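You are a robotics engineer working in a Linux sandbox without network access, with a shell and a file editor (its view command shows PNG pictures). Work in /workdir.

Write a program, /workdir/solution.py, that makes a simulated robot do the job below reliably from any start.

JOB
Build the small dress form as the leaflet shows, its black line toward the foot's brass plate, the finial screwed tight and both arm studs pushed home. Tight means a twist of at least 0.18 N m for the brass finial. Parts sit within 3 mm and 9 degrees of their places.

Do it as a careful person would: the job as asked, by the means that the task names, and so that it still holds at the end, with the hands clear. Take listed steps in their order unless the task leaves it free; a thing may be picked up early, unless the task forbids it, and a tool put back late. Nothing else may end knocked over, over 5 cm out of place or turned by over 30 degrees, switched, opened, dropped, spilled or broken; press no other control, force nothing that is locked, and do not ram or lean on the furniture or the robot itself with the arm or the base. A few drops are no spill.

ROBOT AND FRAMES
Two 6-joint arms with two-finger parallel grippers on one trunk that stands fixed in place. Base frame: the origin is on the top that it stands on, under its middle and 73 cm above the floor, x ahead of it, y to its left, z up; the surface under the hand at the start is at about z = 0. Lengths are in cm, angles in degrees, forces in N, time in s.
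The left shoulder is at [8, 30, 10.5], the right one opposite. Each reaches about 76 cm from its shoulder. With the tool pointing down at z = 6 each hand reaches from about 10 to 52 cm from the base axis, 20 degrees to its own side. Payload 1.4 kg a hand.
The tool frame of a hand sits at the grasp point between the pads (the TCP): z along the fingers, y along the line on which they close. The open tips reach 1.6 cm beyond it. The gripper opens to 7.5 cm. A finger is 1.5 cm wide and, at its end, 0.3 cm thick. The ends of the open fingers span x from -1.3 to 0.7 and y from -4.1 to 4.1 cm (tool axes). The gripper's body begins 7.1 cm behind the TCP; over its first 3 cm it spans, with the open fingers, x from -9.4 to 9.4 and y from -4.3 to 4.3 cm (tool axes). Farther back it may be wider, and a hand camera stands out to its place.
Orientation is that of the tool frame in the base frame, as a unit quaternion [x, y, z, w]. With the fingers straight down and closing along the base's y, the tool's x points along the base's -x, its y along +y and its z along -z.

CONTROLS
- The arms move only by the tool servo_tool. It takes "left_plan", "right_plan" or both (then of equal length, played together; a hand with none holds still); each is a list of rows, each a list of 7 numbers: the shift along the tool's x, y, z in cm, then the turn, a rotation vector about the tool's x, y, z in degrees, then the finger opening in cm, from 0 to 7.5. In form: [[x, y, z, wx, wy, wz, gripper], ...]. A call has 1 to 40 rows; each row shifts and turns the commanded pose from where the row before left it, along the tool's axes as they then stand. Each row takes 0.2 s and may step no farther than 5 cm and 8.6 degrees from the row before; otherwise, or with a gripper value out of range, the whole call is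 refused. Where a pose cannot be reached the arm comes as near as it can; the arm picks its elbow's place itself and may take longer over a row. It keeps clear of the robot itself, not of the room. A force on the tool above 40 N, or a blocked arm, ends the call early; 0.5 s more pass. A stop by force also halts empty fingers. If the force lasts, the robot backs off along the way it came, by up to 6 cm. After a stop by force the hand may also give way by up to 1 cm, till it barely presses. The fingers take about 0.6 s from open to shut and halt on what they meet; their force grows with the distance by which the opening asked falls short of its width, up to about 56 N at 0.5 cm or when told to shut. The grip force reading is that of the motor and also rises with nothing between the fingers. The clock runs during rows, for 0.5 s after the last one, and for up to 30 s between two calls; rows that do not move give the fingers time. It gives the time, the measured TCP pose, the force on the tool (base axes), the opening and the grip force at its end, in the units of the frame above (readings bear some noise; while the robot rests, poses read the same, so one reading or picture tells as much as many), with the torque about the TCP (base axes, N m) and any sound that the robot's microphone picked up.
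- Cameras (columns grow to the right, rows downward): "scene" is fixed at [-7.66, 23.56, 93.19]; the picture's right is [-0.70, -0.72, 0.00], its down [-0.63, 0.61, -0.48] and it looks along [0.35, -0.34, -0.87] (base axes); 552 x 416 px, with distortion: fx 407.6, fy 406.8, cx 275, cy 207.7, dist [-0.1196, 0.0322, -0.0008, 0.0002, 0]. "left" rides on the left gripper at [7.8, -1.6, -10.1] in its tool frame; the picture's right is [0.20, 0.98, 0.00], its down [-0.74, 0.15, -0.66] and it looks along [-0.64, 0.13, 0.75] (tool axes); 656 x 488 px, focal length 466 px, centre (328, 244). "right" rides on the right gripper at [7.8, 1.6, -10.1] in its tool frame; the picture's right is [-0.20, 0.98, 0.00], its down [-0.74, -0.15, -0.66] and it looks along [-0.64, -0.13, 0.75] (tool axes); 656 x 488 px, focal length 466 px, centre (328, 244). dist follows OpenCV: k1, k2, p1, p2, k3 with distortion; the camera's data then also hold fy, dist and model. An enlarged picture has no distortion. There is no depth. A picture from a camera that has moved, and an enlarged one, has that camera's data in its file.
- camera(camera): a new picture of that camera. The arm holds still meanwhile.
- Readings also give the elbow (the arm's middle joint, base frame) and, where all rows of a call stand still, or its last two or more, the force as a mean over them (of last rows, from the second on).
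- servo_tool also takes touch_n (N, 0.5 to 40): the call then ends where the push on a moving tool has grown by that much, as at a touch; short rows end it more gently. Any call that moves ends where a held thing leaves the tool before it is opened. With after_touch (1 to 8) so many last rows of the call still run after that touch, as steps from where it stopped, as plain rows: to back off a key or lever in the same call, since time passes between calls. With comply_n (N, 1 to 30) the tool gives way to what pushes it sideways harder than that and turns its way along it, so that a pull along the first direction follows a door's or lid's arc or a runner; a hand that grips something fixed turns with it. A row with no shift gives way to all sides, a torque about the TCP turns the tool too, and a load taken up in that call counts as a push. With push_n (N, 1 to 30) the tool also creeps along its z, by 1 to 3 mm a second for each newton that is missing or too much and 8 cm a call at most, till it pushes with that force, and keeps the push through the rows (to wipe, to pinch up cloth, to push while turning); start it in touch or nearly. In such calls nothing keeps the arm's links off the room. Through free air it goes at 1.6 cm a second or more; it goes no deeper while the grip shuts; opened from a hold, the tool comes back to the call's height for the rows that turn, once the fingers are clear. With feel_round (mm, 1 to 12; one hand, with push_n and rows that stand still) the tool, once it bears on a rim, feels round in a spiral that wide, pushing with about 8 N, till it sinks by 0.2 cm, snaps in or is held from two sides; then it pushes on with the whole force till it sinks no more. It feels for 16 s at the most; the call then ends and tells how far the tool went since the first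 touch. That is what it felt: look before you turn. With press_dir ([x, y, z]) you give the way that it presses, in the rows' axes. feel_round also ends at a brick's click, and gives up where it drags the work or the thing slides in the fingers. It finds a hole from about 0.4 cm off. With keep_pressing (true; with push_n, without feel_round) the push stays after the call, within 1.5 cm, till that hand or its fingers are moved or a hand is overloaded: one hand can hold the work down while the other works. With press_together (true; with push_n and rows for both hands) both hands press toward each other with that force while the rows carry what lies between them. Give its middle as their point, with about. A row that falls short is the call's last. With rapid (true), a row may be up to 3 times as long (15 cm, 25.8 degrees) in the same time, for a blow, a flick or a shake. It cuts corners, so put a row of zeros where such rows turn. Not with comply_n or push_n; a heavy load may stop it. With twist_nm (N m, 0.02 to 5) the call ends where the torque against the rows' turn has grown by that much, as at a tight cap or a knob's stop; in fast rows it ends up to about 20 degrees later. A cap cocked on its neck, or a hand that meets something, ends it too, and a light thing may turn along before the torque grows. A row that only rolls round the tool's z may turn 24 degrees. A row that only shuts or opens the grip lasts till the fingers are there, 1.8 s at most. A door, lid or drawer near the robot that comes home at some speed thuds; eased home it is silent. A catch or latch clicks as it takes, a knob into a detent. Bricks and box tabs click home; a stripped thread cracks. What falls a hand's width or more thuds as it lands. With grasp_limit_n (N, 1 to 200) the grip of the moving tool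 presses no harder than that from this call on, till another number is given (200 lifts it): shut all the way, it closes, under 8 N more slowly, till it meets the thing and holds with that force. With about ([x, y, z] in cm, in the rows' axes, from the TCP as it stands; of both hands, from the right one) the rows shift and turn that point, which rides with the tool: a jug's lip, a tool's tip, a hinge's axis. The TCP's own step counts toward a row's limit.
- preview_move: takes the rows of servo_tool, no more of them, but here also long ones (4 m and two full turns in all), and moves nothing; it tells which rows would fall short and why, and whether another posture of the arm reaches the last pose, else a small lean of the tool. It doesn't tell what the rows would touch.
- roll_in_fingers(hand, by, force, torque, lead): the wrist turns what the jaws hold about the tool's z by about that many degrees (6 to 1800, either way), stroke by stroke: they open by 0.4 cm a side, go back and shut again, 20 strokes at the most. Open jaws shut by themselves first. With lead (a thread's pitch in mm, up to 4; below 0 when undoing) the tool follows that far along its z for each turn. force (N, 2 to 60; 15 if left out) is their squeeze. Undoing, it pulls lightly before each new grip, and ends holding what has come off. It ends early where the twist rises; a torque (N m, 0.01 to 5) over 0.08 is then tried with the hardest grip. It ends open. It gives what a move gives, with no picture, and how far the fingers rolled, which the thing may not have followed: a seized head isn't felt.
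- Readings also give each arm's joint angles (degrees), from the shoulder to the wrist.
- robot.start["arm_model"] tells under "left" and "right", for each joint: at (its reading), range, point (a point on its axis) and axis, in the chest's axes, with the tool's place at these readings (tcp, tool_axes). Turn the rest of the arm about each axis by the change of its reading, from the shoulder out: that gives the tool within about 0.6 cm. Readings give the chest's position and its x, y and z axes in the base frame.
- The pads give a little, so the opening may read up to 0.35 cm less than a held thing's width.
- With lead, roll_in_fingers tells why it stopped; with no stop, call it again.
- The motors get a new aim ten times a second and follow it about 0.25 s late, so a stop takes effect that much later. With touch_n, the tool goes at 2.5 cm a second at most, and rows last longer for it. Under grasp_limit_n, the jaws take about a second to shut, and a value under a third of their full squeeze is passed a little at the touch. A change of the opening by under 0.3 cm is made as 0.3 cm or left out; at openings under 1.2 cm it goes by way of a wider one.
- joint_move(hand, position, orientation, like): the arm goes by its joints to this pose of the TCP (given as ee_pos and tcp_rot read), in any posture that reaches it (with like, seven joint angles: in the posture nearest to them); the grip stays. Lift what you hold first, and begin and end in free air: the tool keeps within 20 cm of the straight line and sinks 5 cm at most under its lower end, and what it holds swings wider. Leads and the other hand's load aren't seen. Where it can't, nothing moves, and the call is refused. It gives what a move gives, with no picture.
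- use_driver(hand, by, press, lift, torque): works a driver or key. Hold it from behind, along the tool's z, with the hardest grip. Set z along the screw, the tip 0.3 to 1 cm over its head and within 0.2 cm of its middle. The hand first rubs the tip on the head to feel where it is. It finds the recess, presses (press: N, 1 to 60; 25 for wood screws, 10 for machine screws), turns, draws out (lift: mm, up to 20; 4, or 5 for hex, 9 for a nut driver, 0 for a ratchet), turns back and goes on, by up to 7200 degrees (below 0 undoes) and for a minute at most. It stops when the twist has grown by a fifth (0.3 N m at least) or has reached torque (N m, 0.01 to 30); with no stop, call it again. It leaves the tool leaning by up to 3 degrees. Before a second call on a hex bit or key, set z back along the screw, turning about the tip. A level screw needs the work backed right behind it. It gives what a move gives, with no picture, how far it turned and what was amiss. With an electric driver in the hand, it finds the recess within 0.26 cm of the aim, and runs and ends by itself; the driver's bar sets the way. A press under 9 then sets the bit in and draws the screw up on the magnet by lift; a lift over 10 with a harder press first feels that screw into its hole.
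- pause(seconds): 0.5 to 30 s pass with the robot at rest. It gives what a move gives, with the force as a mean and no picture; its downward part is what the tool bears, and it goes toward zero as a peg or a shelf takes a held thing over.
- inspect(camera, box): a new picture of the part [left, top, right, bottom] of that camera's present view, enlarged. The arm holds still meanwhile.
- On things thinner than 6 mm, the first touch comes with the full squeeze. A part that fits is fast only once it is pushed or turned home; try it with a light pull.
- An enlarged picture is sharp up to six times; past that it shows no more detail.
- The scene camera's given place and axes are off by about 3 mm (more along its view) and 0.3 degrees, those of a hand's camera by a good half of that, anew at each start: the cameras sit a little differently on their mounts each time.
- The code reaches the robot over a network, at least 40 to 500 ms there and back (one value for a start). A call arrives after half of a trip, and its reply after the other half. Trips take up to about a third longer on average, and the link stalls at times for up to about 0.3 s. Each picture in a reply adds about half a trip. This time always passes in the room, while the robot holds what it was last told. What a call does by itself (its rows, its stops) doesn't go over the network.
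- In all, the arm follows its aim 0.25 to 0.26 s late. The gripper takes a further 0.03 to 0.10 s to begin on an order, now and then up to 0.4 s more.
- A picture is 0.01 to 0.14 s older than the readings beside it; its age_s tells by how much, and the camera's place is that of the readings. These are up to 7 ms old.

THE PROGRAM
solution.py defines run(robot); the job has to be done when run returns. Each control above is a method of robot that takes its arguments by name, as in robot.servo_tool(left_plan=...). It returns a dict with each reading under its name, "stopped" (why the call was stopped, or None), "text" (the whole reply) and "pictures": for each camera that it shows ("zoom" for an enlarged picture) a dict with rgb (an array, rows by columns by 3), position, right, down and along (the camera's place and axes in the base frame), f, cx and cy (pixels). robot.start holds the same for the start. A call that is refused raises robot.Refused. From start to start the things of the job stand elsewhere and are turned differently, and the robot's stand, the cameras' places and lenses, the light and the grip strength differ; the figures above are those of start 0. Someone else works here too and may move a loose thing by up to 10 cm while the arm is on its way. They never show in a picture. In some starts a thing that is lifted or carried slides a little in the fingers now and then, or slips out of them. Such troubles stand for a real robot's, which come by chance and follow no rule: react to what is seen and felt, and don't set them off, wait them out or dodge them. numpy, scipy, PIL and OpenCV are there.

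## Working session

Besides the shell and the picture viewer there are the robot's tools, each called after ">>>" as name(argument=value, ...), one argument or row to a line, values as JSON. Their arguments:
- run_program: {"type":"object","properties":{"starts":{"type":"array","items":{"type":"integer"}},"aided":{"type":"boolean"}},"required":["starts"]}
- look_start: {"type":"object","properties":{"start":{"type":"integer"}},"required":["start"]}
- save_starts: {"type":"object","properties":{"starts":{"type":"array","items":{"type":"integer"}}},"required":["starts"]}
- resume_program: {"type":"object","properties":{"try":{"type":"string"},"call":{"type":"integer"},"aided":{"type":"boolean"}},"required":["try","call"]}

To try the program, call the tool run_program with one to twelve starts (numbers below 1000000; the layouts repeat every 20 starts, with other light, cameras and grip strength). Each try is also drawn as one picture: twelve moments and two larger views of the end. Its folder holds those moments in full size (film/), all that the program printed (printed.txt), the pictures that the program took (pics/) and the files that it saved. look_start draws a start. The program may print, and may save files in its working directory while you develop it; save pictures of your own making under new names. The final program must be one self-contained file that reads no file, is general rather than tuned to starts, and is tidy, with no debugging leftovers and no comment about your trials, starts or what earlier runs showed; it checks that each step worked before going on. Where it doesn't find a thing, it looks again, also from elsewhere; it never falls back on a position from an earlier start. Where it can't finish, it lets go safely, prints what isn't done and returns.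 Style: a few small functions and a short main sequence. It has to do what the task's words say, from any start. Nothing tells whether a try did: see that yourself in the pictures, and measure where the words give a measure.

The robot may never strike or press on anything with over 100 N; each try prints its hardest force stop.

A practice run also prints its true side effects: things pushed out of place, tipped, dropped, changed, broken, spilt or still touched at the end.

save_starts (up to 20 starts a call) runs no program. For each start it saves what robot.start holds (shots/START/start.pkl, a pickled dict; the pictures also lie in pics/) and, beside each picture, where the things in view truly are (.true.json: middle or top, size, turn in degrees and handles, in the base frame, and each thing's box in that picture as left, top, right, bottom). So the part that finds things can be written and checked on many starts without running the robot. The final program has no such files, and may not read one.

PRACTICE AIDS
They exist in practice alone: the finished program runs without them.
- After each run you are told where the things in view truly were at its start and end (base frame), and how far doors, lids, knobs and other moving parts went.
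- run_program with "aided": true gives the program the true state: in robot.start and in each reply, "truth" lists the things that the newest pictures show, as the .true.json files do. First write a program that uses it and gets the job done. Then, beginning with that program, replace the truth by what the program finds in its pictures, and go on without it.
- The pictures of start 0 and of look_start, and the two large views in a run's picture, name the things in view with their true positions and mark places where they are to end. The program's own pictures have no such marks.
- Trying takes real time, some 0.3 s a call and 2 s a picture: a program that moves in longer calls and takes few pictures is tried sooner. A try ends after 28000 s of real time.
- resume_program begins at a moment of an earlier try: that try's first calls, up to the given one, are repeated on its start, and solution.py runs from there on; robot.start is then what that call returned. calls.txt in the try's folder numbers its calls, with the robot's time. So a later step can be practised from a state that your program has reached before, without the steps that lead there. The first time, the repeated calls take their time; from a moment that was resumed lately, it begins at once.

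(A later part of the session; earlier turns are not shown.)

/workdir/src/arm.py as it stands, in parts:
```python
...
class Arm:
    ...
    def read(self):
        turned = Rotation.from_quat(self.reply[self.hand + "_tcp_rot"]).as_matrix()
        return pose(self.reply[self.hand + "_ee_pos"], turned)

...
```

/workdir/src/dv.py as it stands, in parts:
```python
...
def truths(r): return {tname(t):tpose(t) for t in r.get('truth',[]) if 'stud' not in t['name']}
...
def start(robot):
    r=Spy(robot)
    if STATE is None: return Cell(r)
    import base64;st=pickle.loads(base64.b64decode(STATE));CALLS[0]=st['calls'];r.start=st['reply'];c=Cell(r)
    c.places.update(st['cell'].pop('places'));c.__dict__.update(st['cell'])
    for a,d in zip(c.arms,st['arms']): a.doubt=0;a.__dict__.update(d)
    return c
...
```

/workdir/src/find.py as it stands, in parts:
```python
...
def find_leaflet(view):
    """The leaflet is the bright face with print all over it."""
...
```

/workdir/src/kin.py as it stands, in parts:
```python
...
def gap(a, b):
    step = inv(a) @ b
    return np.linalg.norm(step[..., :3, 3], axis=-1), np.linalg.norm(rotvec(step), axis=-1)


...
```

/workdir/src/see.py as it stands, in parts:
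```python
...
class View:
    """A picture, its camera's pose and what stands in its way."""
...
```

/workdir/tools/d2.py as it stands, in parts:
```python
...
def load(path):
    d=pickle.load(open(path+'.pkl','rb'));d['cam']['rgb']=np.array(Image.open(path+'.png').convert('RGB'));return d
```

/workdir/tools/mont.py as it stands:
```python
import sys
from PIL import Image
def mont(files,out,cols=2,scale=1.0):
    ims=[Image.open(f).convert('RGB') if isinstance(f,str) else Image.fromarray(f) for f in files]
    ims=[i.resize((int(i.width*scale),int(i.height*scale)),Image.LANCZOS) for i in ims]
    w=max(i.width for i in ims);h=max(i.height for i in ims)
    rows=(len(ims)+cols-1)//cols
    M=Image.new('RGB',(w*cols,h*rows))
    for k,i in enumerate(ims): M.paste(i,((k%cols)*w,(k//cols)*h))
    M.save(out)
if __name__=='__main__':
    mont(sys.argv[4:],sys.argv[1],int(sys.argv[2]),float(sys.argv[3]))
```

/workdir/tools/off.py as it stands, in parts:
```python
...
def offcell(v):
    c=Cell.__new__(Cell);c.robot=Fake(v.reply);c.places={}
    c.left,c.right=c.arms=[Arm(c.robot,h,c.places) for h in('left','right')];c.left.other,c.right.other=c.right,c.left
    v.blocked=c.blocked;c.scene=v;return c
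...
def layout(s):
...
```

```bash
cd /workdir; cat tools/off.py; cat tools/cal.py; cat tools/sim.py; cat tools/b.sh; cat /tmp/t2.py
```

```text
exec(open('/workdir/tools/d2.py').read())
class Fake:
    class Refused(Exception): pass
    def __init__(s,reply): s.start=reply
def offcell(v):
    c=Cell.__new__(Cell);c.robot=Fake(v.reply);c.places={}
    c.left,c.right=c.arms=[Arm(c.robot,h,c.places) for h in('left','right')];c.left.other,c.right.other=c.right,c.left
    v.blocked=c.blocked;c.scene=v;return c
def setview(c,v):
    for a in c.arms: a.reply=v.reply
    v.blocked=c.blocked
S18=[21,22,23,24,25,26,27,28,30,31,32,35]
def closeup(v,n,P,size=330,half=None,text=None,mesh=None):
    pts,al,_=visible_outline(v,mesh or MESHES[n],P,(n,));u=v.project(pts);m=(u.min(0)+u.max(0))/2;h=half or np.ptp(u,axis=0).max()*.6;z=size/2/h
    im=cv2.warpAffine(v.rgb,np.c_[z*np.eye(2),size/2-z*m],(size,size),flags=cv2.INTER_CUBIC)
    e=Edges(v,pts,1,45);cl=e.nearest(e.project(pts),e.normals(pts,al),max(.04,.7/e.scale))[1]
    for p,c_ in zip((u-m)*z+size/2,cl): cv2.circle(im,tuple((p*16).round().astype(int)),12,(0,255,0) if c_>.35 else (255,0,0),-1,cv2.LINE_AA,4)
    return label(im,text or n)
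def handviews(s,h):
    ds=[load(f[:-4]) for f in sorted(glob.glob(f'runs/016_start{s}/{h}??.pkl'))]
    rep={}
    for k in('left','right'):
        T=forward(k,np.array([25 if k=='left' else -25,-50,120,10,0,0.]));rep.update({k+'_ee_pos':T[:3,3],k+'_tcp_rot':Rotation.from_matrix(T[:3,:3]).as_quat(),k+'_grip_width':7.5})
    v=View(ds[0]['cam']);v.reply=rep;c=offcell(v);a=getattr(c,h);c.places.update(ds[0]['places']);V=[]
    for d in ds:
        T=d['read'];a.reply=dict(rep,**{h+'_ee_pos':T[:3,3],h+'_tcp_rot':Rotation.from_matrix(T[:3,:3]).as_quat()})
        c.robot.camera=lambda camera:dict(pictures={h:d['cam']});V.append(a.look())
    return c,a,V
def layout(s):
    T={}
    for f in glob.glob(f'shots/{s}/pics/*.true.json'):
        j=json.load(open(f));T.update(truths(dict(truth=j if isinstance(j,list) else j['things'])))
    for f in glob.glob(f'runs/018_start{s+20}/m?.pkl'): T={**pickle.load(open(f,'rb'))['truth'],**T}
    for f in glob.glob(f'runs/016_start{s}/left00.pkl'): T={**pickle.load(open(f,'rb'))['places'],**T}
    if 'leaflet' not in T: T['leaflet']=upright((61.7,-17.1 if s==16 else -10.1,0),-89)
    return T
exec(open('/workdir/tools/off.py').read())
def dev_log(*a,**k): pass
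def pic(f):
    j=json.load(open(f[:-4]+'.json'));j['rgb']=np.array(Image.open(f).convert('RGB'));return j
def calviews(s,h,run='045'):
    d=f'/workdir/runs/{run}_start{s}'
    if os.path.exists(d+'/ck_01.pkl'):
        st=pickle.load(open(d+'/ck_01.pkl','rb'));P=st['cell']['places'];last=st['calls']
    else:
        L=layout(s%20);P={'leaflet':L['leaflet']};best={};last=10**6
        for l in open(d+'/log.txt'):
            if l.startswith('mount'): break
            m=re.match(r'seen (.*) (0\.\d+) \[(.*)\]',l)
            if m and float(m[2])>best.get(m[1],0): best[m[1]]=float(m[2]);P[m[1]]=upright([*map(float,m[3].split())],heading_of(L[m[1]]))
        P.update({n:P['holder']@a for n,a in RACKED.items()})
    G=pickle.load(open('/workdir/runs/045_start47/ck_01.pkl','rb'))['arms'][h=='right']['given_mount']
    rep={}
    for k in('left','right'):
        T=forward(k,np.array([25 if k=='left' else -25,-50,120,10,0,0.]));rep.update({k+'_ee_pos':T[:3,3],k+'_tcp_rot':Rotation.from_matrix(T[:3,:3]).as_quat(),k+'_grip_width':7.5})
    F=[f for f in sorted(glob.glob(f'{d}/pics/*_{h}.png'),key=lambda f:int(os.path.basename(f).split('_')[0])) if 0<int(os.path.basename(f).split('_')[0])<last]
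    ds=[pic(f) for f in F[:15]];v=View(ds[0]);v.reply=rep;c=offcell(v);a=getattr(c,h);c.places.update(P);V=[];a.mount=a.given_mount=G
    for p in ds:
        T=View(p).camera@inv(G);a.reply=dict(rep,**{h+'_ee_pos':T[:3,3],h+'_tcp_rot':Rotation.from_matrix(T[:3,:3]).as_quat()})
        c.robot.camera=lambda camera:dict(pictures={h:p});V.append(a.look())
    V=[v for v in V if v.camera[2,2]<-.25]
    calibrate_mount(a,V[:2])
    return c,a,V
def ckviews(s,ck,lo,hi,run='045',width=4.5):
    """hand views of a run between two call numbers, with the state of a checkpoint"""
    d=f'/workdir/runs/{run}_start{s}';st=pickle.load(open(f'{d}/ck_{ck}.pkl','rb'));rep={}
    for k in('left','right'):
        T=forward(k,np.array([100 if k=='left' else -100,-50,120,10,0,0.]));rep.update({k+'_ee_pos':T[:3,3],k+'_tcp_rot':Rotation.from_matrix(T[:3,:3]).as_quat(),k+'_grip_width':width})
    lo=st['calls'] if lo is None else lo
    for f in sorted(glob.glob(f'{d}/pics/*t.png'),key=lambda f:int(os.path.basename(f).split('_')[0])):
        n,h=os.path.basename(f)[:-4].split('_')
        if lo<=int(n)<=hi:
            p=pic(f);v=View(p);v.reply=rep;c=offcell(v);c.places.update(st['cell']['places'])
            for a,dd in zip(c.arms,st['arms']): a.__dict__.update(dd);a.held=None
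            a=getattr(c,h);T=v.camera@inv(a.given_mount);a.reply=dict(rep,**{h+'_ee_pos':T[:3,3],h+'_tcp_rot':Rotation.from_matrix(T[:3,:3]).as_quat()})
            c.robot.camera=lambda camera:dict(pictures={h:p});yield int(n),c,a,a.look()
exec(open('/workdir/tools/off.py').read())
os.makedirs('/tmp/simwd',exist_ok=True)
class Kin:
    class Refused(Exception): pass
    def __init__(s):
        s.T={h:forward(h,np.array([25 if h=='left' else -25,-50,120,10,0,0.])) for h in BASE};s.w=dict(left=7.5,right=7.5);s.t=0;s.start=s.reply();s.cell=None
    def reply(s):
        r=dict(stopped=None,text='',t=round(s.t))
        for h,T in s.T.items(): r.update({h+'_ee_pos':T[:3,3],h+'_tcp_rot':Rotation.from_matrix(T[:3,:3]).as_quat(),h+'_grip_width':s.w[h]})
        return r
    def preview_move(s,**k): return dict(text='every row is in reach')
    def servo_tool(s,**k):
        for h in BASE:
            for r in k.get(h+'_plan',[]): s.T[h]=s.T[h]@pose(r[:3],turn(r[3:6]));s.t+=.2;s.w[h]=r[6] or (s.w[h] if getattr(s.cell,h).held or k.get("grasp_limit_n")==6 else s.w[h]-2.3)
        s.t+=1;return s.reply()
    def joint_move(s,**k): return s.reply()
def locate(arm,name): pass
def check_hold(arm): pass
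def dev_preview(*a): pass
LOG=[]
def dev_log(*a,quiet=False): LOG.append(' '.join(map(fmt,a)))
def simcell(T):
    c=Cell.__new__(Cell);c.robot=Kin();c.robot.cell=c;c.places=dict(T)
    if 'holder' in T: c.places.update({n:T['holder']@a for n,a in RACKED.items()})
    c.left,c.right=c.arms=[Arm(c.robot,h,c.places) for h in('left','right')];c.left.other,c.right.other=c.right,c.left
    for a in c.arms: a.mount=mount0(a.hand);a.doubt=0
    c.top=cv2.convexHull(np.array([p[:2,3] for p in T.values()]+[b[:2] for b in BASE.values()],'f4'));return c
def dev_reply(a): pass
def line_up(arm,name,mouth): return mouth
def checkpoint(c,tag): pass
def simck(path,s=5):
    st=pickle.load(open(path,'rb'));c=simcell(layout(s));c.places.clear();c.places.update(st['cell'].pop('places'));c.__dict__.update(st['cell'])
    for a,d in zip(c.arms,st['arms']): a.__dict__.update(d);c.robot.T[a.hand]=a.command;a.reply=st['reply']
    return c
class FV: eye=np.zeros(3)
def locate(arm,name):
    v=FV();v.eye=(arm.tool@arm.mount)[:3,3];return v
def line_vote(view,name,place): return 1 if place is SIMC[-1].places[name] else -1
SIMC=[];_sc=simcell
def simcell(T): SIMC.append(_sc(T));return SIMC[-1]
def line_up(arm,mouth): return mouth
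def locate(arm,name,spread=None,e=None):
    v=FV();v.eye=(arm.tool@arm.mount)[:3,3];return v
def triangulate(*a): return np.eye(4)
def tie(*a): pass
def fit(views,mesh,guesses,*a,**k): return Fit(guesses[0]@up(-.4*(mesh in(MESHES['stud 1'],MESHES['stud 2']))),.8,1)
def dev_fit(*a): pass
def true_studs(c): pass
def keep_track(c): pass
def survey(c): pass
Arm.look=lambda a:None
LEAN=[0]
def lean_of(c):
    for a in c.arms: stand_aside(a,c.scene.eye,apply(c.places['foot'],[(0,0,27),(0,0,1)]))
    LEAN[0]+=1;return np.array([LEAN[0]%2,0,0.])
_rp=Kin.reply
def _reply(s):
    r=_rp(s);s.n=getattr(s,'n',0)+1
    for h in BASE:
        r[h+'_moment']=[0,0,.5];r[h+'_contact_force']=np.zeros(3)
        a=getattr(getattr(s,'cell',None),h,None)
        if a and a.held in STUDS and abs((a.aim@a.hold)[2,3]-21.08)>.9 and abs((a.aim@a.hold)[2,3]-21.08)<1.1: r[h+'_ee_pos']=r[h+'_ee_pos']-[0,0,(a.aim@a.hold)[2,3]-21.08]
    return r
Kin.reply=_reply
def simrun(s):
    c=simcell(layout(s));c.holes=None;j=json.load(open(f'/workdir/shots/{s}/pics/000_scene.json'));c.scene=View(dict(pickle.load(open(f'/workdir/shots/{s}/start.pkl','rb'))['pictures']['scene']),c.blocked);LOG.clear();T=[]
    for title,step in STEPS.items():
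        t=time.time()
        for k in range(3):
            try:
                if k: recover(c,Trouble())
                step[0](c,*step[1:]);break
            except Trouble as e:
                import traceback;print('  ',s,title,'FAIL',e,[f.name for f in traceback.extract_tb(e.__traceback__)[1:]])
        else: break
        T.append(round(time.time()-t))
    print(s,[l for l in LOG if l.startswith(('site','NO','drag','pin'))],'moves',' '.join(l.split()[1] for l in LOG if l.startswith('move')),'t',round(c.robot.t),'cpu',T[1:2],sum(T));return c
del STEPS['find the parts']
Arm.bent=lambda a,q,f:forward(a.hand,q)
def both_views(arm): return None,None
def bare_hole(v,h,l=0): return None
def look_over(c,n): return pitch_of(c.places[n])
_sc2=simcell
def simcell(T):
    c=_sc2(T);c.fallen=set();c.twists=[];c.holder_place=T.get('holder');return c
#!/bin/bash
# usage: b.sh xN [checkpoint.pkl]
cd /workdir; f=""; for m in kin shapes see arm world find calib survey hand plan job stud main; do [ -f src/$m.py ] && f="$f src/$m.py"; done
cat $f src/dv.py src/$1.py > solution.py
[ -n "$2" ] && echo "STATE='$(base64 -w0 $2)'" >> solution.py && python3 -c "import pickle;print('call',pickle.load(open('$2','rb'))['calls'])"
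python3 -c "import ast;ast.parse(open('solution.py').read())"
exec(open('/workdir/tools/sim.py').read())
c=simck('runs/045_start43/ck_14.pkl',3);c.holder_place=c.places['holder']
put(c.places,company(c.places,'holder'),pose([4,4,0])@c.places["holder"]@pose(rotation=rot(2,-40)))
print([taking_cost(c,n) for n in STUDS],taking_cost(c,'holder'))
for n in STUDS:
    t=time.time();a=fetch(c,n,starting_grips(c,stud_holes(c)[n]));a.held=None;c.places[n]=stud_holes(c)[n];print(n,a.hand,time.time()-t)
return_holder(c);print(gap(c.places['holder'],c.holder_place))
print('\n'.join(l[:110] for l in LOG if not l.startswith(('   settle','at '))))
```

```bash
cd /workdir; cat tools/d2.py | head -20; cat > /tmp/t3.py <<'E'
exec(open('/workdir/tools/off.py').read())
def dev_log(*a,**k): pass
out=[]
for s in range(100,160):
    if not os.path.exists(f'shots/{s}/start.pkl'): continue
    st=pickle.load(open(f'shots/{s}/start.pkl','rb'));v=View(st['pictures']['scene']);v.reply=st;c=offcell(v)
    j=json.load(open(f'shots/{s}/pics/000_scene.true.json'));T=truths(dict(truth=j if isinstance(j,list) else j['things']))
    L=layout(s%20);f=find_leaflet(v);d=v.eye-[30,0,0]
    same=max(np.linalg.norm((T[n]-L[n])[:2,3]) for n in T if n in L)
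    e=gap(f.pose,T.get('leaflet',L['leaflet']))
    print(s,'el %.0f d %.0f sc %.2f err %.1f %.0f n %d same %.1f'%(np.degrees(np.arcsin(d[2]/np.linalg.norm(d))),np.linalg.norm(d),f.score,*e,len(T),same),end=' | ' if s%2==0 else '\n')
E
timeout 550 python3 -u /tmp/t3.py
```

```text
import sys,glob,os,json;sys.path.insert(0,'/workdir/tools')
for f in ('kin','shapes','see','arm','world','find','calib','survey','hand','plan','job','stud','main','dv'):
    if os.path.exists(f'/workdir/src/{f}.py'): exec(compile(open(f'/workdir/src/{f}.py').read(),f'src/{f}.py','exec'))
from mont import mont
def load(path):
    d=pickle.load(open(path+'.pkl','rb'));d['cam']['rgb']=np.array(Image.open(path+'.png').convert('RGB'));return d
100 el 61 d 101 sc 0.85 err 0.3 2 n 14 same 0.0 | 101 el 47 d 142 sc 0.85 err 1.7 2 n 13 same 0.0
102 el 74 d 145 sc 0.86 err 0.9 1 n 13 same 0.0 | 103 el 42 d 101 sc 0.77 err 0.6 2 n 13 same 0.0
104 el 65 d 104 sc 0.87 err 0.5 1 n 14 same 0.1 | 105 el 48 d 189 sc 0.80 err 0.7 1 n 13 same 0.0
106 el 57 d 110 sc 0.86 err 1.4 2 n 14 same 0.0 | 107 el 53 d 146 sc 0.81 err 0.7 2 n 14 same 0.0
108 el 46 d 151 sc 0.81 err 1.1 1 n 14 same 0.0 | 109 el 53 d 145 sc 0.85 err 1.8 2 n 12 same 0.0
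110 el 37 d 103 sc 0.85 err 1.2 1 n 14 same 0.0 | 111 el 38 d 135 sc 0.78 err 1.3 2 n 14 same 0.0
112 el 63 d 105 sc 0.87 err 0.5 1 n 14 same 0.0 | 113 el 57 d 110 sc 0.87 err 0.9 0 n 14 same 0.0
114 el 50 d 108 sc 0.88 err 1.0 1 n 14 same 0.0 | 115 el 79 d 108 sc 0.86 err 1.0 1 n 14 same 0.0
116 el 42 d 136 sc 0.84 err 1.2 0 n 13 same 0.6 | 117 el 46 d 112 sc 0.87 err 1.5 0 n 14 same 0.0
118 el 59 d 108 sc 0.86 err 0.8 1 n 14 same 0.0 | 119 el 46 d 108 sc 0.88 err 1.3 0 n 14 same 0.0
120 el 65 d 103 sc 0.86 err 0.4 2 n 14 same 0.0 | 121 el 51 d 108 sc 0.85 err 1.1 1 n 14 same 0.0
122 el 29 d 93 sc 0.84 err 1.4 1 n 14 same 0.0 | 123 el 43 d 136 sc 0.78 err 1.1 1 n 13 same 0.0
124 el 57 d 103 sc 0.86 err 0.9 1 n 14 same 0.1 | 125 el 52 d 114 sc 0.85 err 0.8 0 n 14 same 0.0
126 el 46 d 144 sc 0.83 err 1.1 2 n 14 same 0.0 | 127 el 73 d 112 sc 0.81 err 0.5 1 n 14 same 0.0
128 el 47 d 116 sc 0.82 err 0.8 1 n 13 same 0.0 | 130 el 50 d 100 sc 0.83 err 0.8 1 n 14 same 0.0 | 131 el 54 d 153 sc 0.86 err 0.1 1 n 13 same 0.0
132 el 49 d 188 sc 0.84 err 0.6 1 n 14 same 0.0 | 133 el 55 d 145 sc 0.86 err 0.6 1 n 14 same 0.0
134 el 58 d 144 sc 0.84 err 1.0 1 n 14 same 0.0 | 135 el 78 d 108 sc 0.75 err 1.2 1 n 14 same 0.0
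136 el 55 d 102 sc 0.86 err 1.1 1 n 13 same 0.0 | 137 el 44 d 146 sc 0.87 err 1.1 0 n 13 same 0.0
138 el 51 d 107 sc 0.87 err 0.9 0 n 14 same 0.0 | 139 el 40 d 183 sc 0.83 err 1.5 1 n 14 same 0.0
140 el 55 d 98 sc 0.86 err 1.0 0 n 13 same 0.0 | 141 el 44 d 141 sc 0.85 err 1.5 1 n 13 same 0.0
142 el 77 d 110 sc 0.85 err 0.7 1 n 13 same 0.0 | 143 el 39 d 100 sc 0.75 err 1.0 2 n 13 same 0.0
144 el 72 d 111 sc 0.85 err 0.5 1 n 14 same 0.1 | 145 el 51 d 115 sc 0.86 err 1.4 1 n 13 same 0.0
146 el 45 d 107 sc 0.80 err 1.3 2 n 14 same 0.0 | 147 el 41 d 184 sc 0.78 err 0.8 1 n 13 same 0.0
148 el 74 d 149 sc 0.85 err 1.3 1 n 14 same 0.0 | 149 el 41 d 106 sc 0.85 err 2.0 2 n 12 same 0.0
150 el 40 d 176 sc 0.73 err 1.4 1 n 13 same 0.0 | 151 el 38 d 176 sc 0.80 err 0.9 1 n 14 same 0.0
152 el 65 d 104 sc 0.86 err 0.5 1 n 14 same 0.0 | 153 el 43 d 188 sc 0.80 err 0.4 1 n 14 same 0.0
154 el 59 d 111 sc 0.86 err 1.3 2 n 14 same 0.0 | 155 el 71 d 143 sc 0.82 err 0.9 1 n 14 same 0.0
156 el 45 d 99 sc 0.86 err 1.8 1 n 13 same 0.0 | 157 el 51 d 113 sc 0.83 err 1.4 1 n 14 same 0.0
158 el 55 d 182 sc 0.84 err 0.9 1 n 14 same 0.0 | 159 el 56 d 112 sc 0.86 err 0.2 1 n 14 same 0.0
```

```bash
cd /workdir; n=$(grep -n "CK took column" runs/047_start58/log.txt | head -1 | cut -d: -f1); sed -n "$((n-12)),$((n+75))p" runs/047_start58/log.txt | grep -v -E "blob|^seen" | cut -c1-200
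```

```text
   settle 0.08 0.17
at [0.08 0.   0.  ] [ 0.12  0.1  -0.06] [-0.27  0.57 -0.15 -0.59 -0.3  -0.44]
shut column 0.92
vantage right holder 4.26 [ -2.99 -16.29 143.55  12.75 -37.42   5.84]
locate 6 holder 0.53 0.85 [ 0.51 -0.46 -0.38] [-0.15 -0.61 -7.3 ]
locate 7 holder 0.57 0.88 [ 0.12 -0.31 -0.01] [0.61 0.05 0.99]
drawn column right 1.41 moved -0.01
locate 8 holder 0.58 0.89 [-0.02 -0.01 -0.01] [0.57 0.29 0.1 ]
drawn column right 2.77 moved -0.03
locate 9 holder 0.57 0.89 [ 0.01  0.   -0.04] [ 0.55  0.27 -0.02]
drawn column right 4.17 moved -0.07
hold 10 column 0.68 0.35 0.92 [ 0.13 -0.49  0.06] [0.01 0.85 2.8 ]
CK took column 183 318.10
join left column [[1, 1], [1, -1], [-1, 1], [-1, -1]] 47.55
vantage right foot 4.12 [ 52.51 -64.61 126.86  79.25 -15.91  34.75]
  tri 11 column 0.66 0.32 [ 0.04  0.09 -0.11  0.4  -0.19  0.8 ]
  tri 12 column 0.42 0.42 [ 0.01 -0.91 -1.52 -1.22 -2.08 -0.51]
  tri 13 foot 0.00 0.00 [0. 0. 0. 0. 0. 0.]
  tri 14 foot 0.72 1.00 [ 0.31  0.37 -0.08 -3.14 -0.01  0.14]
   settle 1.51 2.89
   settle 0.09 0.20
  mate [-0.43 -0.2   0.3 ] [-9.61  8.69  0.18]
  mate [0.37 0.02 0.18] [-10.21   8.25  -0.22]
  mate [ 0.57 -0.2   0.12] [-11.05   8.32  -0.87]
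  mate [ 0.78 -0.3  -0.57] [-0.65 -1.83 -0.56]
  tri 15 column 0.69 0.32 [ 0.12 -0.2  -0.01  0.84 -0.38  0.98]
  tri 16 column 0.48 0.39 [-0.14 -0.95 -1.48 -1.47 -1.33 -0.22]
  tri 17 foot 0.00 0.00 [0. 0. 0. 0. 0. 0.]
  tri 18 foot 0.73 0.94 [ 0.45  0.4  -0.08 -3.1   0.03  0.2 ]
   settle 0.25 0.98
   settle 0.08 0.28
  mate [-0.42  0.39  0.4 ] [ 9.97  8.81 -0.13]
  mate [ 0.64 -0.18  0.28] [10.21  7.78  0.09]
  mate [ 0.81 -0.34  0.23] [10.06  7.66 -0.35]
  mate [ 1.06 -0.11  0.19] [ 0.   -2.87 -1.08]
  tri 19 column 0.46 0.30 [-0.06  0.51  0.08  0.44  0.02  0.08]
  tri 20 column 0.26 0.41 [-0.66 -0.67 -1.25  0.67 -0.39 -0.05]
  tri 21 foot 0.00 0.00 [0. 0. 0. 0. 0. 0.]
  tri 22 foot 0.69 0.69 [-0.1  -0.92 -1.19 -3.1   0.07  0.2 ]
   settle 0.78 1.70
   settle 0.77 1.33
   settle 0.67 1.45
   settle 0.70 1.17
  mate [ 1.32 -0.32  1.21] [ -9.46 -11.35  -0.46]
  mate [0.97 0.05 1.11] [ -9.73 -11.63  -0.87]
  mate [ 0.79 -0.02  1.1 ] [ -9.69 -12.04  -1.56]
  mate [ 2.   -0.18  0.92] [ 0.29 -4.96 -1.35]
  tri 23 column 0.50 0.30 [ 0.48 -0.2  -0.21 -0.15 -2.17  1.17]
  tri 24 column 0.20 0.27 [ 0.68  1.51  0.99 -0.97 -0.34 -0.54]
  tri 25 foot 0.78 0.26 [ 0.3  -0.54  0.28 -0.23  0.91 -0.07]
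  tri 26 foot 0.62 0.66 [-0.19 -1.12 -1.14 -2.85  0.56  0.35]
   settle 1.29 2.68
   settle 0.13 0.42
   settle 0.94 1.67
   settle 0.16 0.37
  mate [0.77 0.32 0.6 ] [  9.74 -10.15   0.32]
  mate [-0.68 -0.56 -0.89] [ 8.9  -7.64  0.01]
  mate [-0.68 -0.61 -0.91] [ 9.14 -7.85 -0.49]
  mate [-0.41 -0.86 -1.42] [-1.89  0.78 -0.9 ]
joined column 3
  lower [-0.38 -0.87  0.55] [-2.3  -0.61 -0.93]
  lower [ 0.12 -0.87  0.34] [-1.89 -0.69 -0.69]
seated 27 column 0.31 [0.05 0.04 0.24]
CK 03 278 426.50
locate 28 stem 0.66 1.00 [ 1.56 -0.9  -0.08] [ 0.25  0.3  -0.17]
   settle 0.47 0.46
   settle 0.09 0.27
   settle 0.02 0.24
at [-0.02  0.01 -0.01] [-0.11 -0.09 -0.19] [ 0.43  0.48 -0.64 -0.52  0.61  0.57]
shut stem 3.12
hold 29 stem 0.59 0.91 3.12 [0.1  1.4  0.02] [0.09 0.44 0.03]
CK took stem 303 457.60
join right stem [[1, -1], [1, 1], [-1, -1]] 48.16
vantage left foot 2.87 [-17.55 -36.61 121.1   53.95  67.1  -80.54]
  tri 30 stem 0.62 0.90 [-0.    0.02  0.03 -0.05  0.65  0.06]
  tri 31 stem 0.70 0.87 [-0.5  -0.38  0.02 -0.66 -0.12  0.04]
  tri 32 column 0.25 0.19 [ 1.39 -1.19  0.37 -0.03  0.24 -0.08]
  tri 33 column 0.10 0.40 [-2.45 -0.17 -0.01 -0.01  0.29  0.02]
TROUBLE 1 313 472.40 the column is not where it was < thread join line_up triangulate
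hold 34 stem 0.62 0.91 3.12 [ 0.02 -0.01 -0.05] [-0.14  0.5   0.06]
locate 35 stem 0.60 1.00 [ 0.02 -0.09  0.04] [0.34 0.35 0.06]
found again foot [18.19 -1.99  0.  ] 0.00
locate 36 stem 0.61 1.00 [-0.17  0.06 -0.07] [ 0.27  0.33 -0.04]
```

```bash
cd /workdir; n=$(grep -n "CK took stud 1" runs/047_start63/log.txt | head -1 | cut -d: -f1); sed -n "$((n-12)),$((n+50))p" runs/047_start63/log.txt | grep -v -E "blob|^seen|settle" | cut -c1-200
```

```text
at [0.04 0.05 0.03] [-0.09 -0.14  0.2 ] [ 0.47  2.17 -0.75 -0.99  0.03  0.79]
shut stud 1 1.97
vantage left holder 5.51 [-35.95   3.91  92.19  51.21  19.76 -91.15]
locate 196 holder 0.66 0.96 [-0.38 -0.81  0.06] [-0.4   1.05 -0.95]
locate 197 holder 0.65 0.96 [-0.15 -0.09 -0.01] [-0.43  1.04 -0.46]
drawn stud 1 left 0.62 moved 0.05
locate 198 holder 0.65 0.97 [ 0.   -0.07 -0.02] [-0.39  1.01  0.3 ]
drawn stud 1 left 1.58 moved 0.15
locate 199 holder 0.66 0.99 [ 0.01  0.01 -0.02] [-0.23  0.92 -0.02]
drawn stud 1 left 3.68 moved 0.14
hold 200 stud 1 0.89 0.62 1.97 [ 0.01 -0.12  0.09] [0.17 0.   0.29]
CK took stud 1 1758 2066.20
vantage left foot 8.01 [-86.15 -38.06  97.51  71.44 -22.39 -95.05]
  tri 201 stud 1 0.86 0.65 [-0.04 -0.1   0.07  1.24  0.45  0.06]
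  tri 202 stud 1 0.67 0.91 [ 0.43 -0.09 -0.43  1.25  0.43 -1.79]
  tri 203 column 0.62 0.36 [ 0.21  0.45 -0.64  0.14  0.38 -1.01]
  tri 204 column 0.53 0.52 [ 0.22  0.25 -0.6  -0.02  0.68 -1.01]
  tri 205 hole 0.95 1.00 [-0.03  0.23 -0.06  0.12  0.04  0.07]
hole [ 0.62  0.32 -0.27] ([(-5.92, 0.14, -0.1, 103)], [22.2, 3.7, 21.4], 0)
stud pushed [ 0.72  0.33 -1.36] ([(-5.1, 0.09, -0.7, 111)], [22.1, 4.4, 21.5], 2)
  tri 206 stud 1 0.68 0.70 [ 0.07 -0.82  0.3   0.38  0.13 -0.09]
  tri 207 stud 1 0.00 0.00 [ 0.3   0.86 -0.37  0.    0.    0.  ]
  tri 208 column 0.65 0.28 [-0.1   1.15 -0.4  -1.86 -0.51 -0.54]
  tri 209 column 0.49 0.47 [ 0.03  0.97 -0.71 -1.6   0.13 -0.44]
caught [-0.74 -0.7 ] [0.65 0.12 0.08] ([(-5.0, 0.06, -0.7, 112)], [21.9, 4.3, 21.5], 2)
  tri 210 stud 1 0.56 0.42 [-0.51  1.03  1.46 -0.02 -0.01 -0.02]
  tri 211 stud 1 0.67 0.09 [-0.56  0.28 -0.44 -0.24 -0.12  0.07]
  tri 212 column 0.69 0.27 [ 0.1   1.28 -0.4  -2.27  0.17 -0.39]
  tri 213 column 0.51 0.48 [ 0.78  0.76 -0.24 -1.94  0.45 -0.55]
caught [-0.58 -0.52] [-0.52 -0.22 -1.21] ([(-5.03, -0.03, -0.7, 113)], [22.1, 4.4, 21.5], 2)
  tri 214 stud 1 0.73 0.71 [ 0.55 -1.1  -1.49  0.24  0.08 -0.26]
  tri 215 stud 1 0.25 0.88 [-0.05  0.05 -0.09  0.06  0.02  0.75]
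  tri 216 column 0.47 0.32 [ 0.25  0.95 -0.71  0.62  0.5  -0.19]
  tri 217 column 0.49 0.47 [ 0.16  0.96 -0.69 -1.61  0.41 -0.38]
  tri 218 hole 0.55 1.00 [ 0.02 -0.35  1.48 -0.06 -0.02  0.  ]
hole [ 0.71  0.52 -0.8 ] ([(-5.95, 0.04, -0.1, 127)], [22.0, 4.3, 21.5], 2)
stud pushed [ 0.68  0.3  -1.4 ] ([(-4.93, -0.06, -0.8, 121)], [22.2, 4.4, 21.5], 2)
  tri 219 stud 1 0.62 0.65 [ 0.03 -0.13 -0.01  0.19  0.07  0.15]
  tri 220 stud 1 0.38 0.09 [-0.26  0.11 -0.39  0.26  0.08 -0.15]
  tri 221 column 0.52 0.28 [-0.1   0.84 -0.41 -2.23 -0.39 -0.34]
  tri 222 column 0.48 0.48 [ 0.5   0.82 -0.47 -1.6   0.24 -0.51]
caught [-0.73 -0.68] [ 1.13  0.16 -0.39] ([(-4.93, -0.06, -0.9, 122)], [21.8, 4.3, 21.5], 2)
  tri 223 stud 1 0.43 0.75 [ 0.85  0.09 -0.24 -0.01 -0.01 -0.03]
  tri 224 stud 1 0.00 0.00 [0. 0. 0. 0. 0. 0.]
  tri 225 column 0.65 0.29 [-0.1   1.15 -0.4  -1.91 -0.33 -1.12]
  tri 226 column 0.48 0.47 [ 0.09  1.03 -0.68 -1.65  0.39 -0.29]
caught [-0.74 -0.68] [ 1.18  1.13 -0.02] ([(-4.93, -0.06, -0.9, 122)], [21.9, 4.3, 21.5], 2)
  tri 227 stud 1 0.69 0.66 [-0.81 -0.23  0.22 -0.77 -0.25 -0.39]
  tri 228 stud 1 0.32 0.90 [ 0.21  0.26 -0.39 -0.55 -0.18  0.06]
  tri 229 column 0.61 0.38 [-0.21 -0.25 -0.73  2.35 -1.03 -0.86]
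  tri 230 column 0.48 0.62 [-0.09 -0.34 -0.84  1.92 -0.98 -0.44]
  tri 231 hole 0.94 1.00 [-0.01  0.07 -0.02  0.2   0.06 -0.01]
hole [ 0.74 -0.09  0.16] ([(-5.88, -0.08, 0.1, 137)], [21.7, 3.0, 21.5], 3)
stud pushed [ 0.93  0.21 -1.47] ([(-4.93, -0.06, -1.0, 130)], [21.5, 4.2, 21.5], 3)
  tri 232 stud 1 0.65 0.42 [0.02 0.2  0.09 0.23 0.1  0.26]
  tri 233 stud 1 0.70 0.04 [ 0.15  0.12 -0.34 -0.3  -0.04  0.41]
```

```bash
cd /workdir/runs/047_start58; python3 ../../tools/mont.py /tmp/m.png 4 0.6 f011.jpg f012.jpg f013.jpg f014.jpg f019.jpg f020.jpg f021.jpg f022.jpg f023.jpg f024.jpg f026.jpg f027.jpg; cd ../047_start63; python3 ../../tools/mont.py /tmp/m2.png 4 0.6 f200.jpg f201.jpg f202.jpg f203.jpg f204.jpg f205.jpg f206.jpg f207.jpg f208.jpg f209.jpg f210.jpg f214.jpg
```

```text
(no output)
```

View /tmp/m.png

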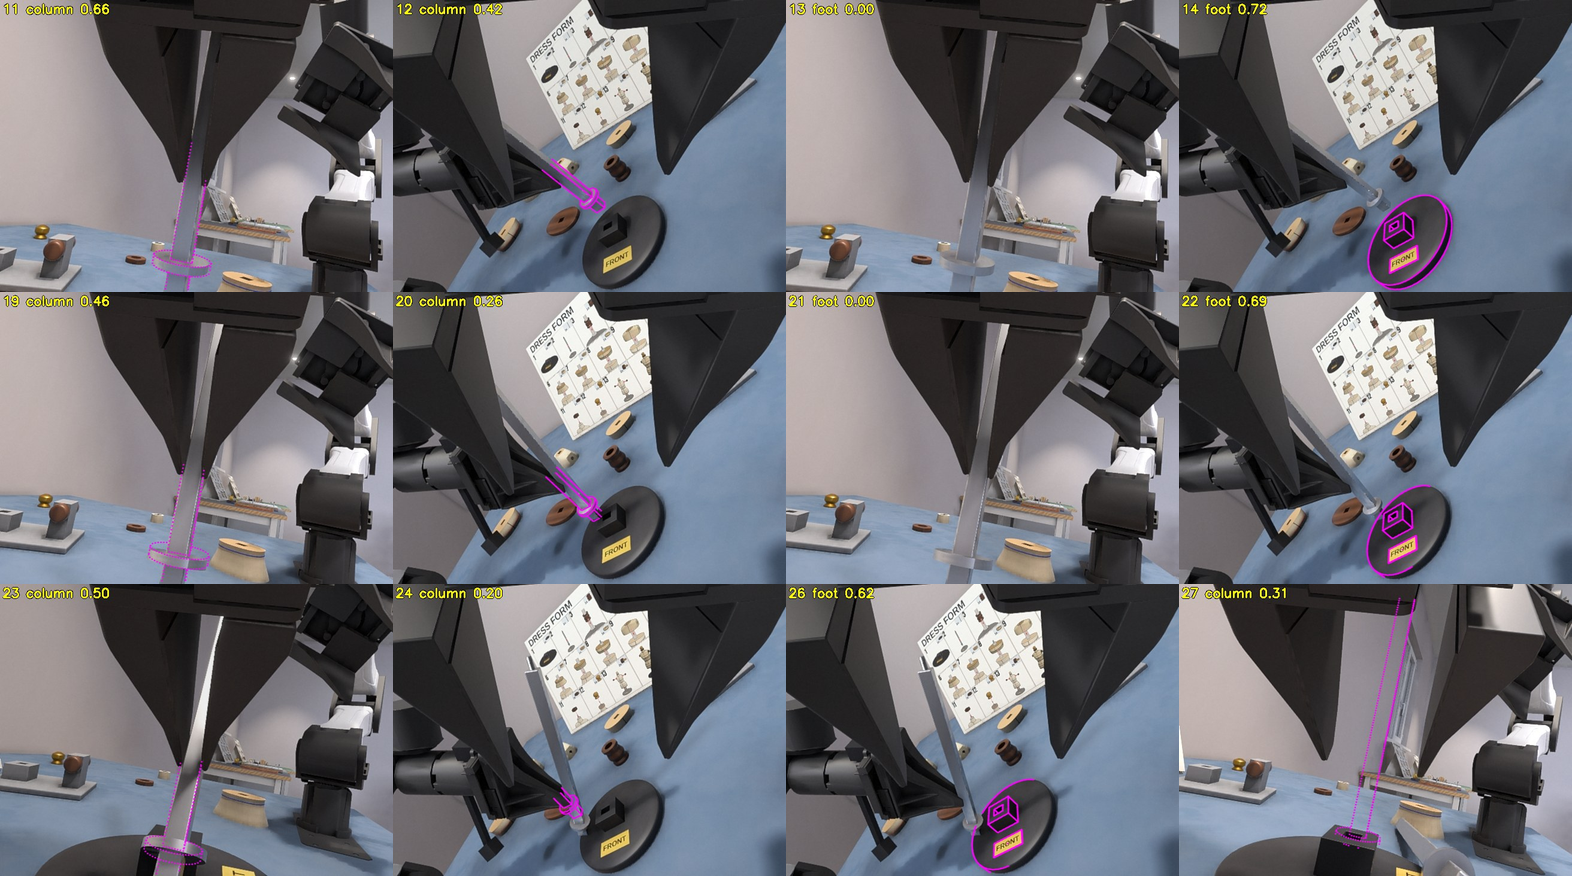

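```bash
cd /workdir; grep -E "^mount|^sight|^missing" runs/047_start58/log.txt | cut -c1-140; for s in 52 53 54 55 56 57 58 59 63 68; do echo == $s; for h in left right; do grep -E "^sight $h" runs/047_start$s/log.txt | tail -1 | cut -c1-140;  grep -E "^mount $h" runs/047_start$s/log.txt | tail -1; done; done
```

```text
missing []
mount left 0.66 [-0.27  0.12 -0.01]
sight left 5 5 [ 0.12 -0.07 -0.12 -0.63 -1.2  -2.4  -0.56 -0.07  0.01]
mount left 0.65 [-0.27  0.12 -0.  ]
sight left 10 10 [-0.05 -0.02  0.06 -0.78 -1.58 -2.46 -0.71 -0.11 -0.03]
sight left 14 14 [-0.24  0.34 -0.5  -0.38 -1.08 -2.75 -0.27  0.06  0.03]
sight left 22 22 [-0.18  0.34 -0.54 -0.43 -1.13 -2.69 -0.34  0.07  0.04]
sight left 24 24 [-0.14  0.35 -0.53 -0.46 -1.14 -2.75 -0.39 -0.02  0.03]
sight left 27 27 [-0.15  0.38 -0.58 -0.44 -1.14 -2.7  -0.39  0.04  0.03]
sight left 28 28 [-0.17  0.36 -0.55 -0.44 -1.14 -2.72 -0.37  0.04  0.04]
mount right 0.63 [-0.03 -0.05 -0.01]
sight right 3 3 [ 0.01 -0.05 -0.12 -1.65 -0.29  1.51 -0.54  0.25 -0.02]
mount right 0.65 [-0.01 -0.04 -0.06]
sight right 9 9 [-0.02  0.   -0.28 -1.63 -0.34  1.97 -0.64  0.15 -0.05]
sight right 12 12 [-0.18  0.34 -0.49 -2.17 -0.37  1.79 -0.91 -0.19 -0.01]
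sight right 16 16 [ 0.02  0.38 -0.59 -2.08 -0.13  2.17 -0.92 -0.18 -0.01]
sight right 22 22 [ 0.06  0.39 -0.59 -2.17  0.02  2.29 -0.97 -0.18  0.03]
sight right 24 24 [ 0.14  0.33 -0.5  -2.23  0.02  2.34 -0.91 -0.2   0.03]
sight right 27 27 [ 0.06  0.5  -0.46 -2.3   0.03  2.33 -0.9  -0.16  0.1 ]
== 52
sight left 25 25 [ 0.   -0.06 -0.13 -1.88  0.68  1.43 -0.71 -0.51 -0.11]
mount left 0.64 [-0.2  -0.05  0.2 ]
sight right 25 25 [ 0.27  0.52 -0.69  0.52  1.   -2.68  0.12 -0.22  0.02]
mount right 0.64 [ 0.21  0.16 -0.32]
== 53
sight left 26 26 [ 0.98  0.38 -0.29 -1.04  1.8  -0.5  -0.42  1.88  0.01]
mount left 0.67 [-0.03 -0.03 -0.27]
sight right 23 23 [ 0.06  0.47 -0.34  1.05 -0.93 -1.    0.87  1.44  0.04]
mount right 0.67 [-0.05  0.11 -0.1 ]
== 54
sight left 23 23 [ 0.03  0.11 -0.11 -0.68 -0.36 -0.8  -0.4   0.23 -0.16]
mount left 0.66 [ 0.16 -0.01 -0.13]
sight right 18 18 [ 0.16 -0.02  0.39  2.45 -0.    0.96  1.25  0.2  -0.02]
mount right 0.59 [-0.2  -0.11  0.16]
== 55
sight left 27 27 [ 0.39  0.12  0.05 -0.24  1.15  0.17  0.54 -0.1  -0.06]
mount left 0.62 [ 0.2   0.07 -0.21]
sight right 34 34 [-0.2   0.46 -0.46 -1.65  0.53  0.46 -0.25 -0.15  0.11]
mount right 0.66 [0.04 0.1  0.05]
== 56
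sight left 20 20 [ 0.06  0.5   0.42  2.7   0.3  -2.05  1.37  0.68 -0.02]
mount left 0.61 [-0.04 -0.06  0.26]
sight right 24 24 [ 0.65 -0.13  0.06 -0.87  0.56  0.2   0.15  0.46  0.04]
mount right 0.58 [-0.17  0.05 -0.16]
== 57
sight left 25 25 [ 0.44  0.11 -0.34 -2.01  2.   -0.42 -1.44 -0.83  0.03]
mount left 0.67 [-0.29  0.13 -0.1 ]
sight right 22 22 [-0.91 -0.11  0.23 -0.39 -3.33  1.09 -0.99 -1.37 -0.05]
mount right 0.63 [-0.09  0.08 -0.02]
== 58
sight left 28 28 [-0.17  0.36 -0.55 -0.44 -1.14 -2.72 -0.37  0.04  0.04]
mount left 0.65 [-0.27  0.12 -0.  ]
sight right 27 27 [ 0.06  0.5  -0.46 -2.3   0.03  2.33 -0.9  -0.16  0.1 ]
mount right 0.65 [-0.01 -0.04 -0.06]
== 59
sight left 32 32 [ 0.14  0.36 -0.23  0.51  1.9   0.74  0.09  0.38  0.01]
mount left 0.62 [ 0.17 -0.05 -0.19]
sight right 27 27 [-0.34  0.16 -0.69 -1.97 -0.97  1.89 -1.12 -0.32  0.1 ]
mount right 0.66 [ 0.04 -0.1   0.08]
== 63
sight left 30 30 [-0.06 -0.05  0.11  0.34  0.55  0.11 -0.02  0.42  0.02]
mount left 0.64 [-0.12 -0.07  0.09]
sight right 32 32 [ 0.09  0.15 -0.35 -0.77  0.34 -0.58 -0.6   0.68 -0.1 ]
mount right 0.63 [-0.03 -0.16 -0.04]
== 68
sight left 24 24 [-0.3   0.26 -0.04  1.18  0.96  2.01  0.22 -0.63 -0.1 ]
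mount left 0.70 [ 0.05 -0.17 -0.21]
sight right 23 23 [ 0.22  0.43 -0.05  0.36  0.63  2.79 -0.26 -0.76  0.07]
mount right 0.60 [ 0.08  0.08 -0.04]
```

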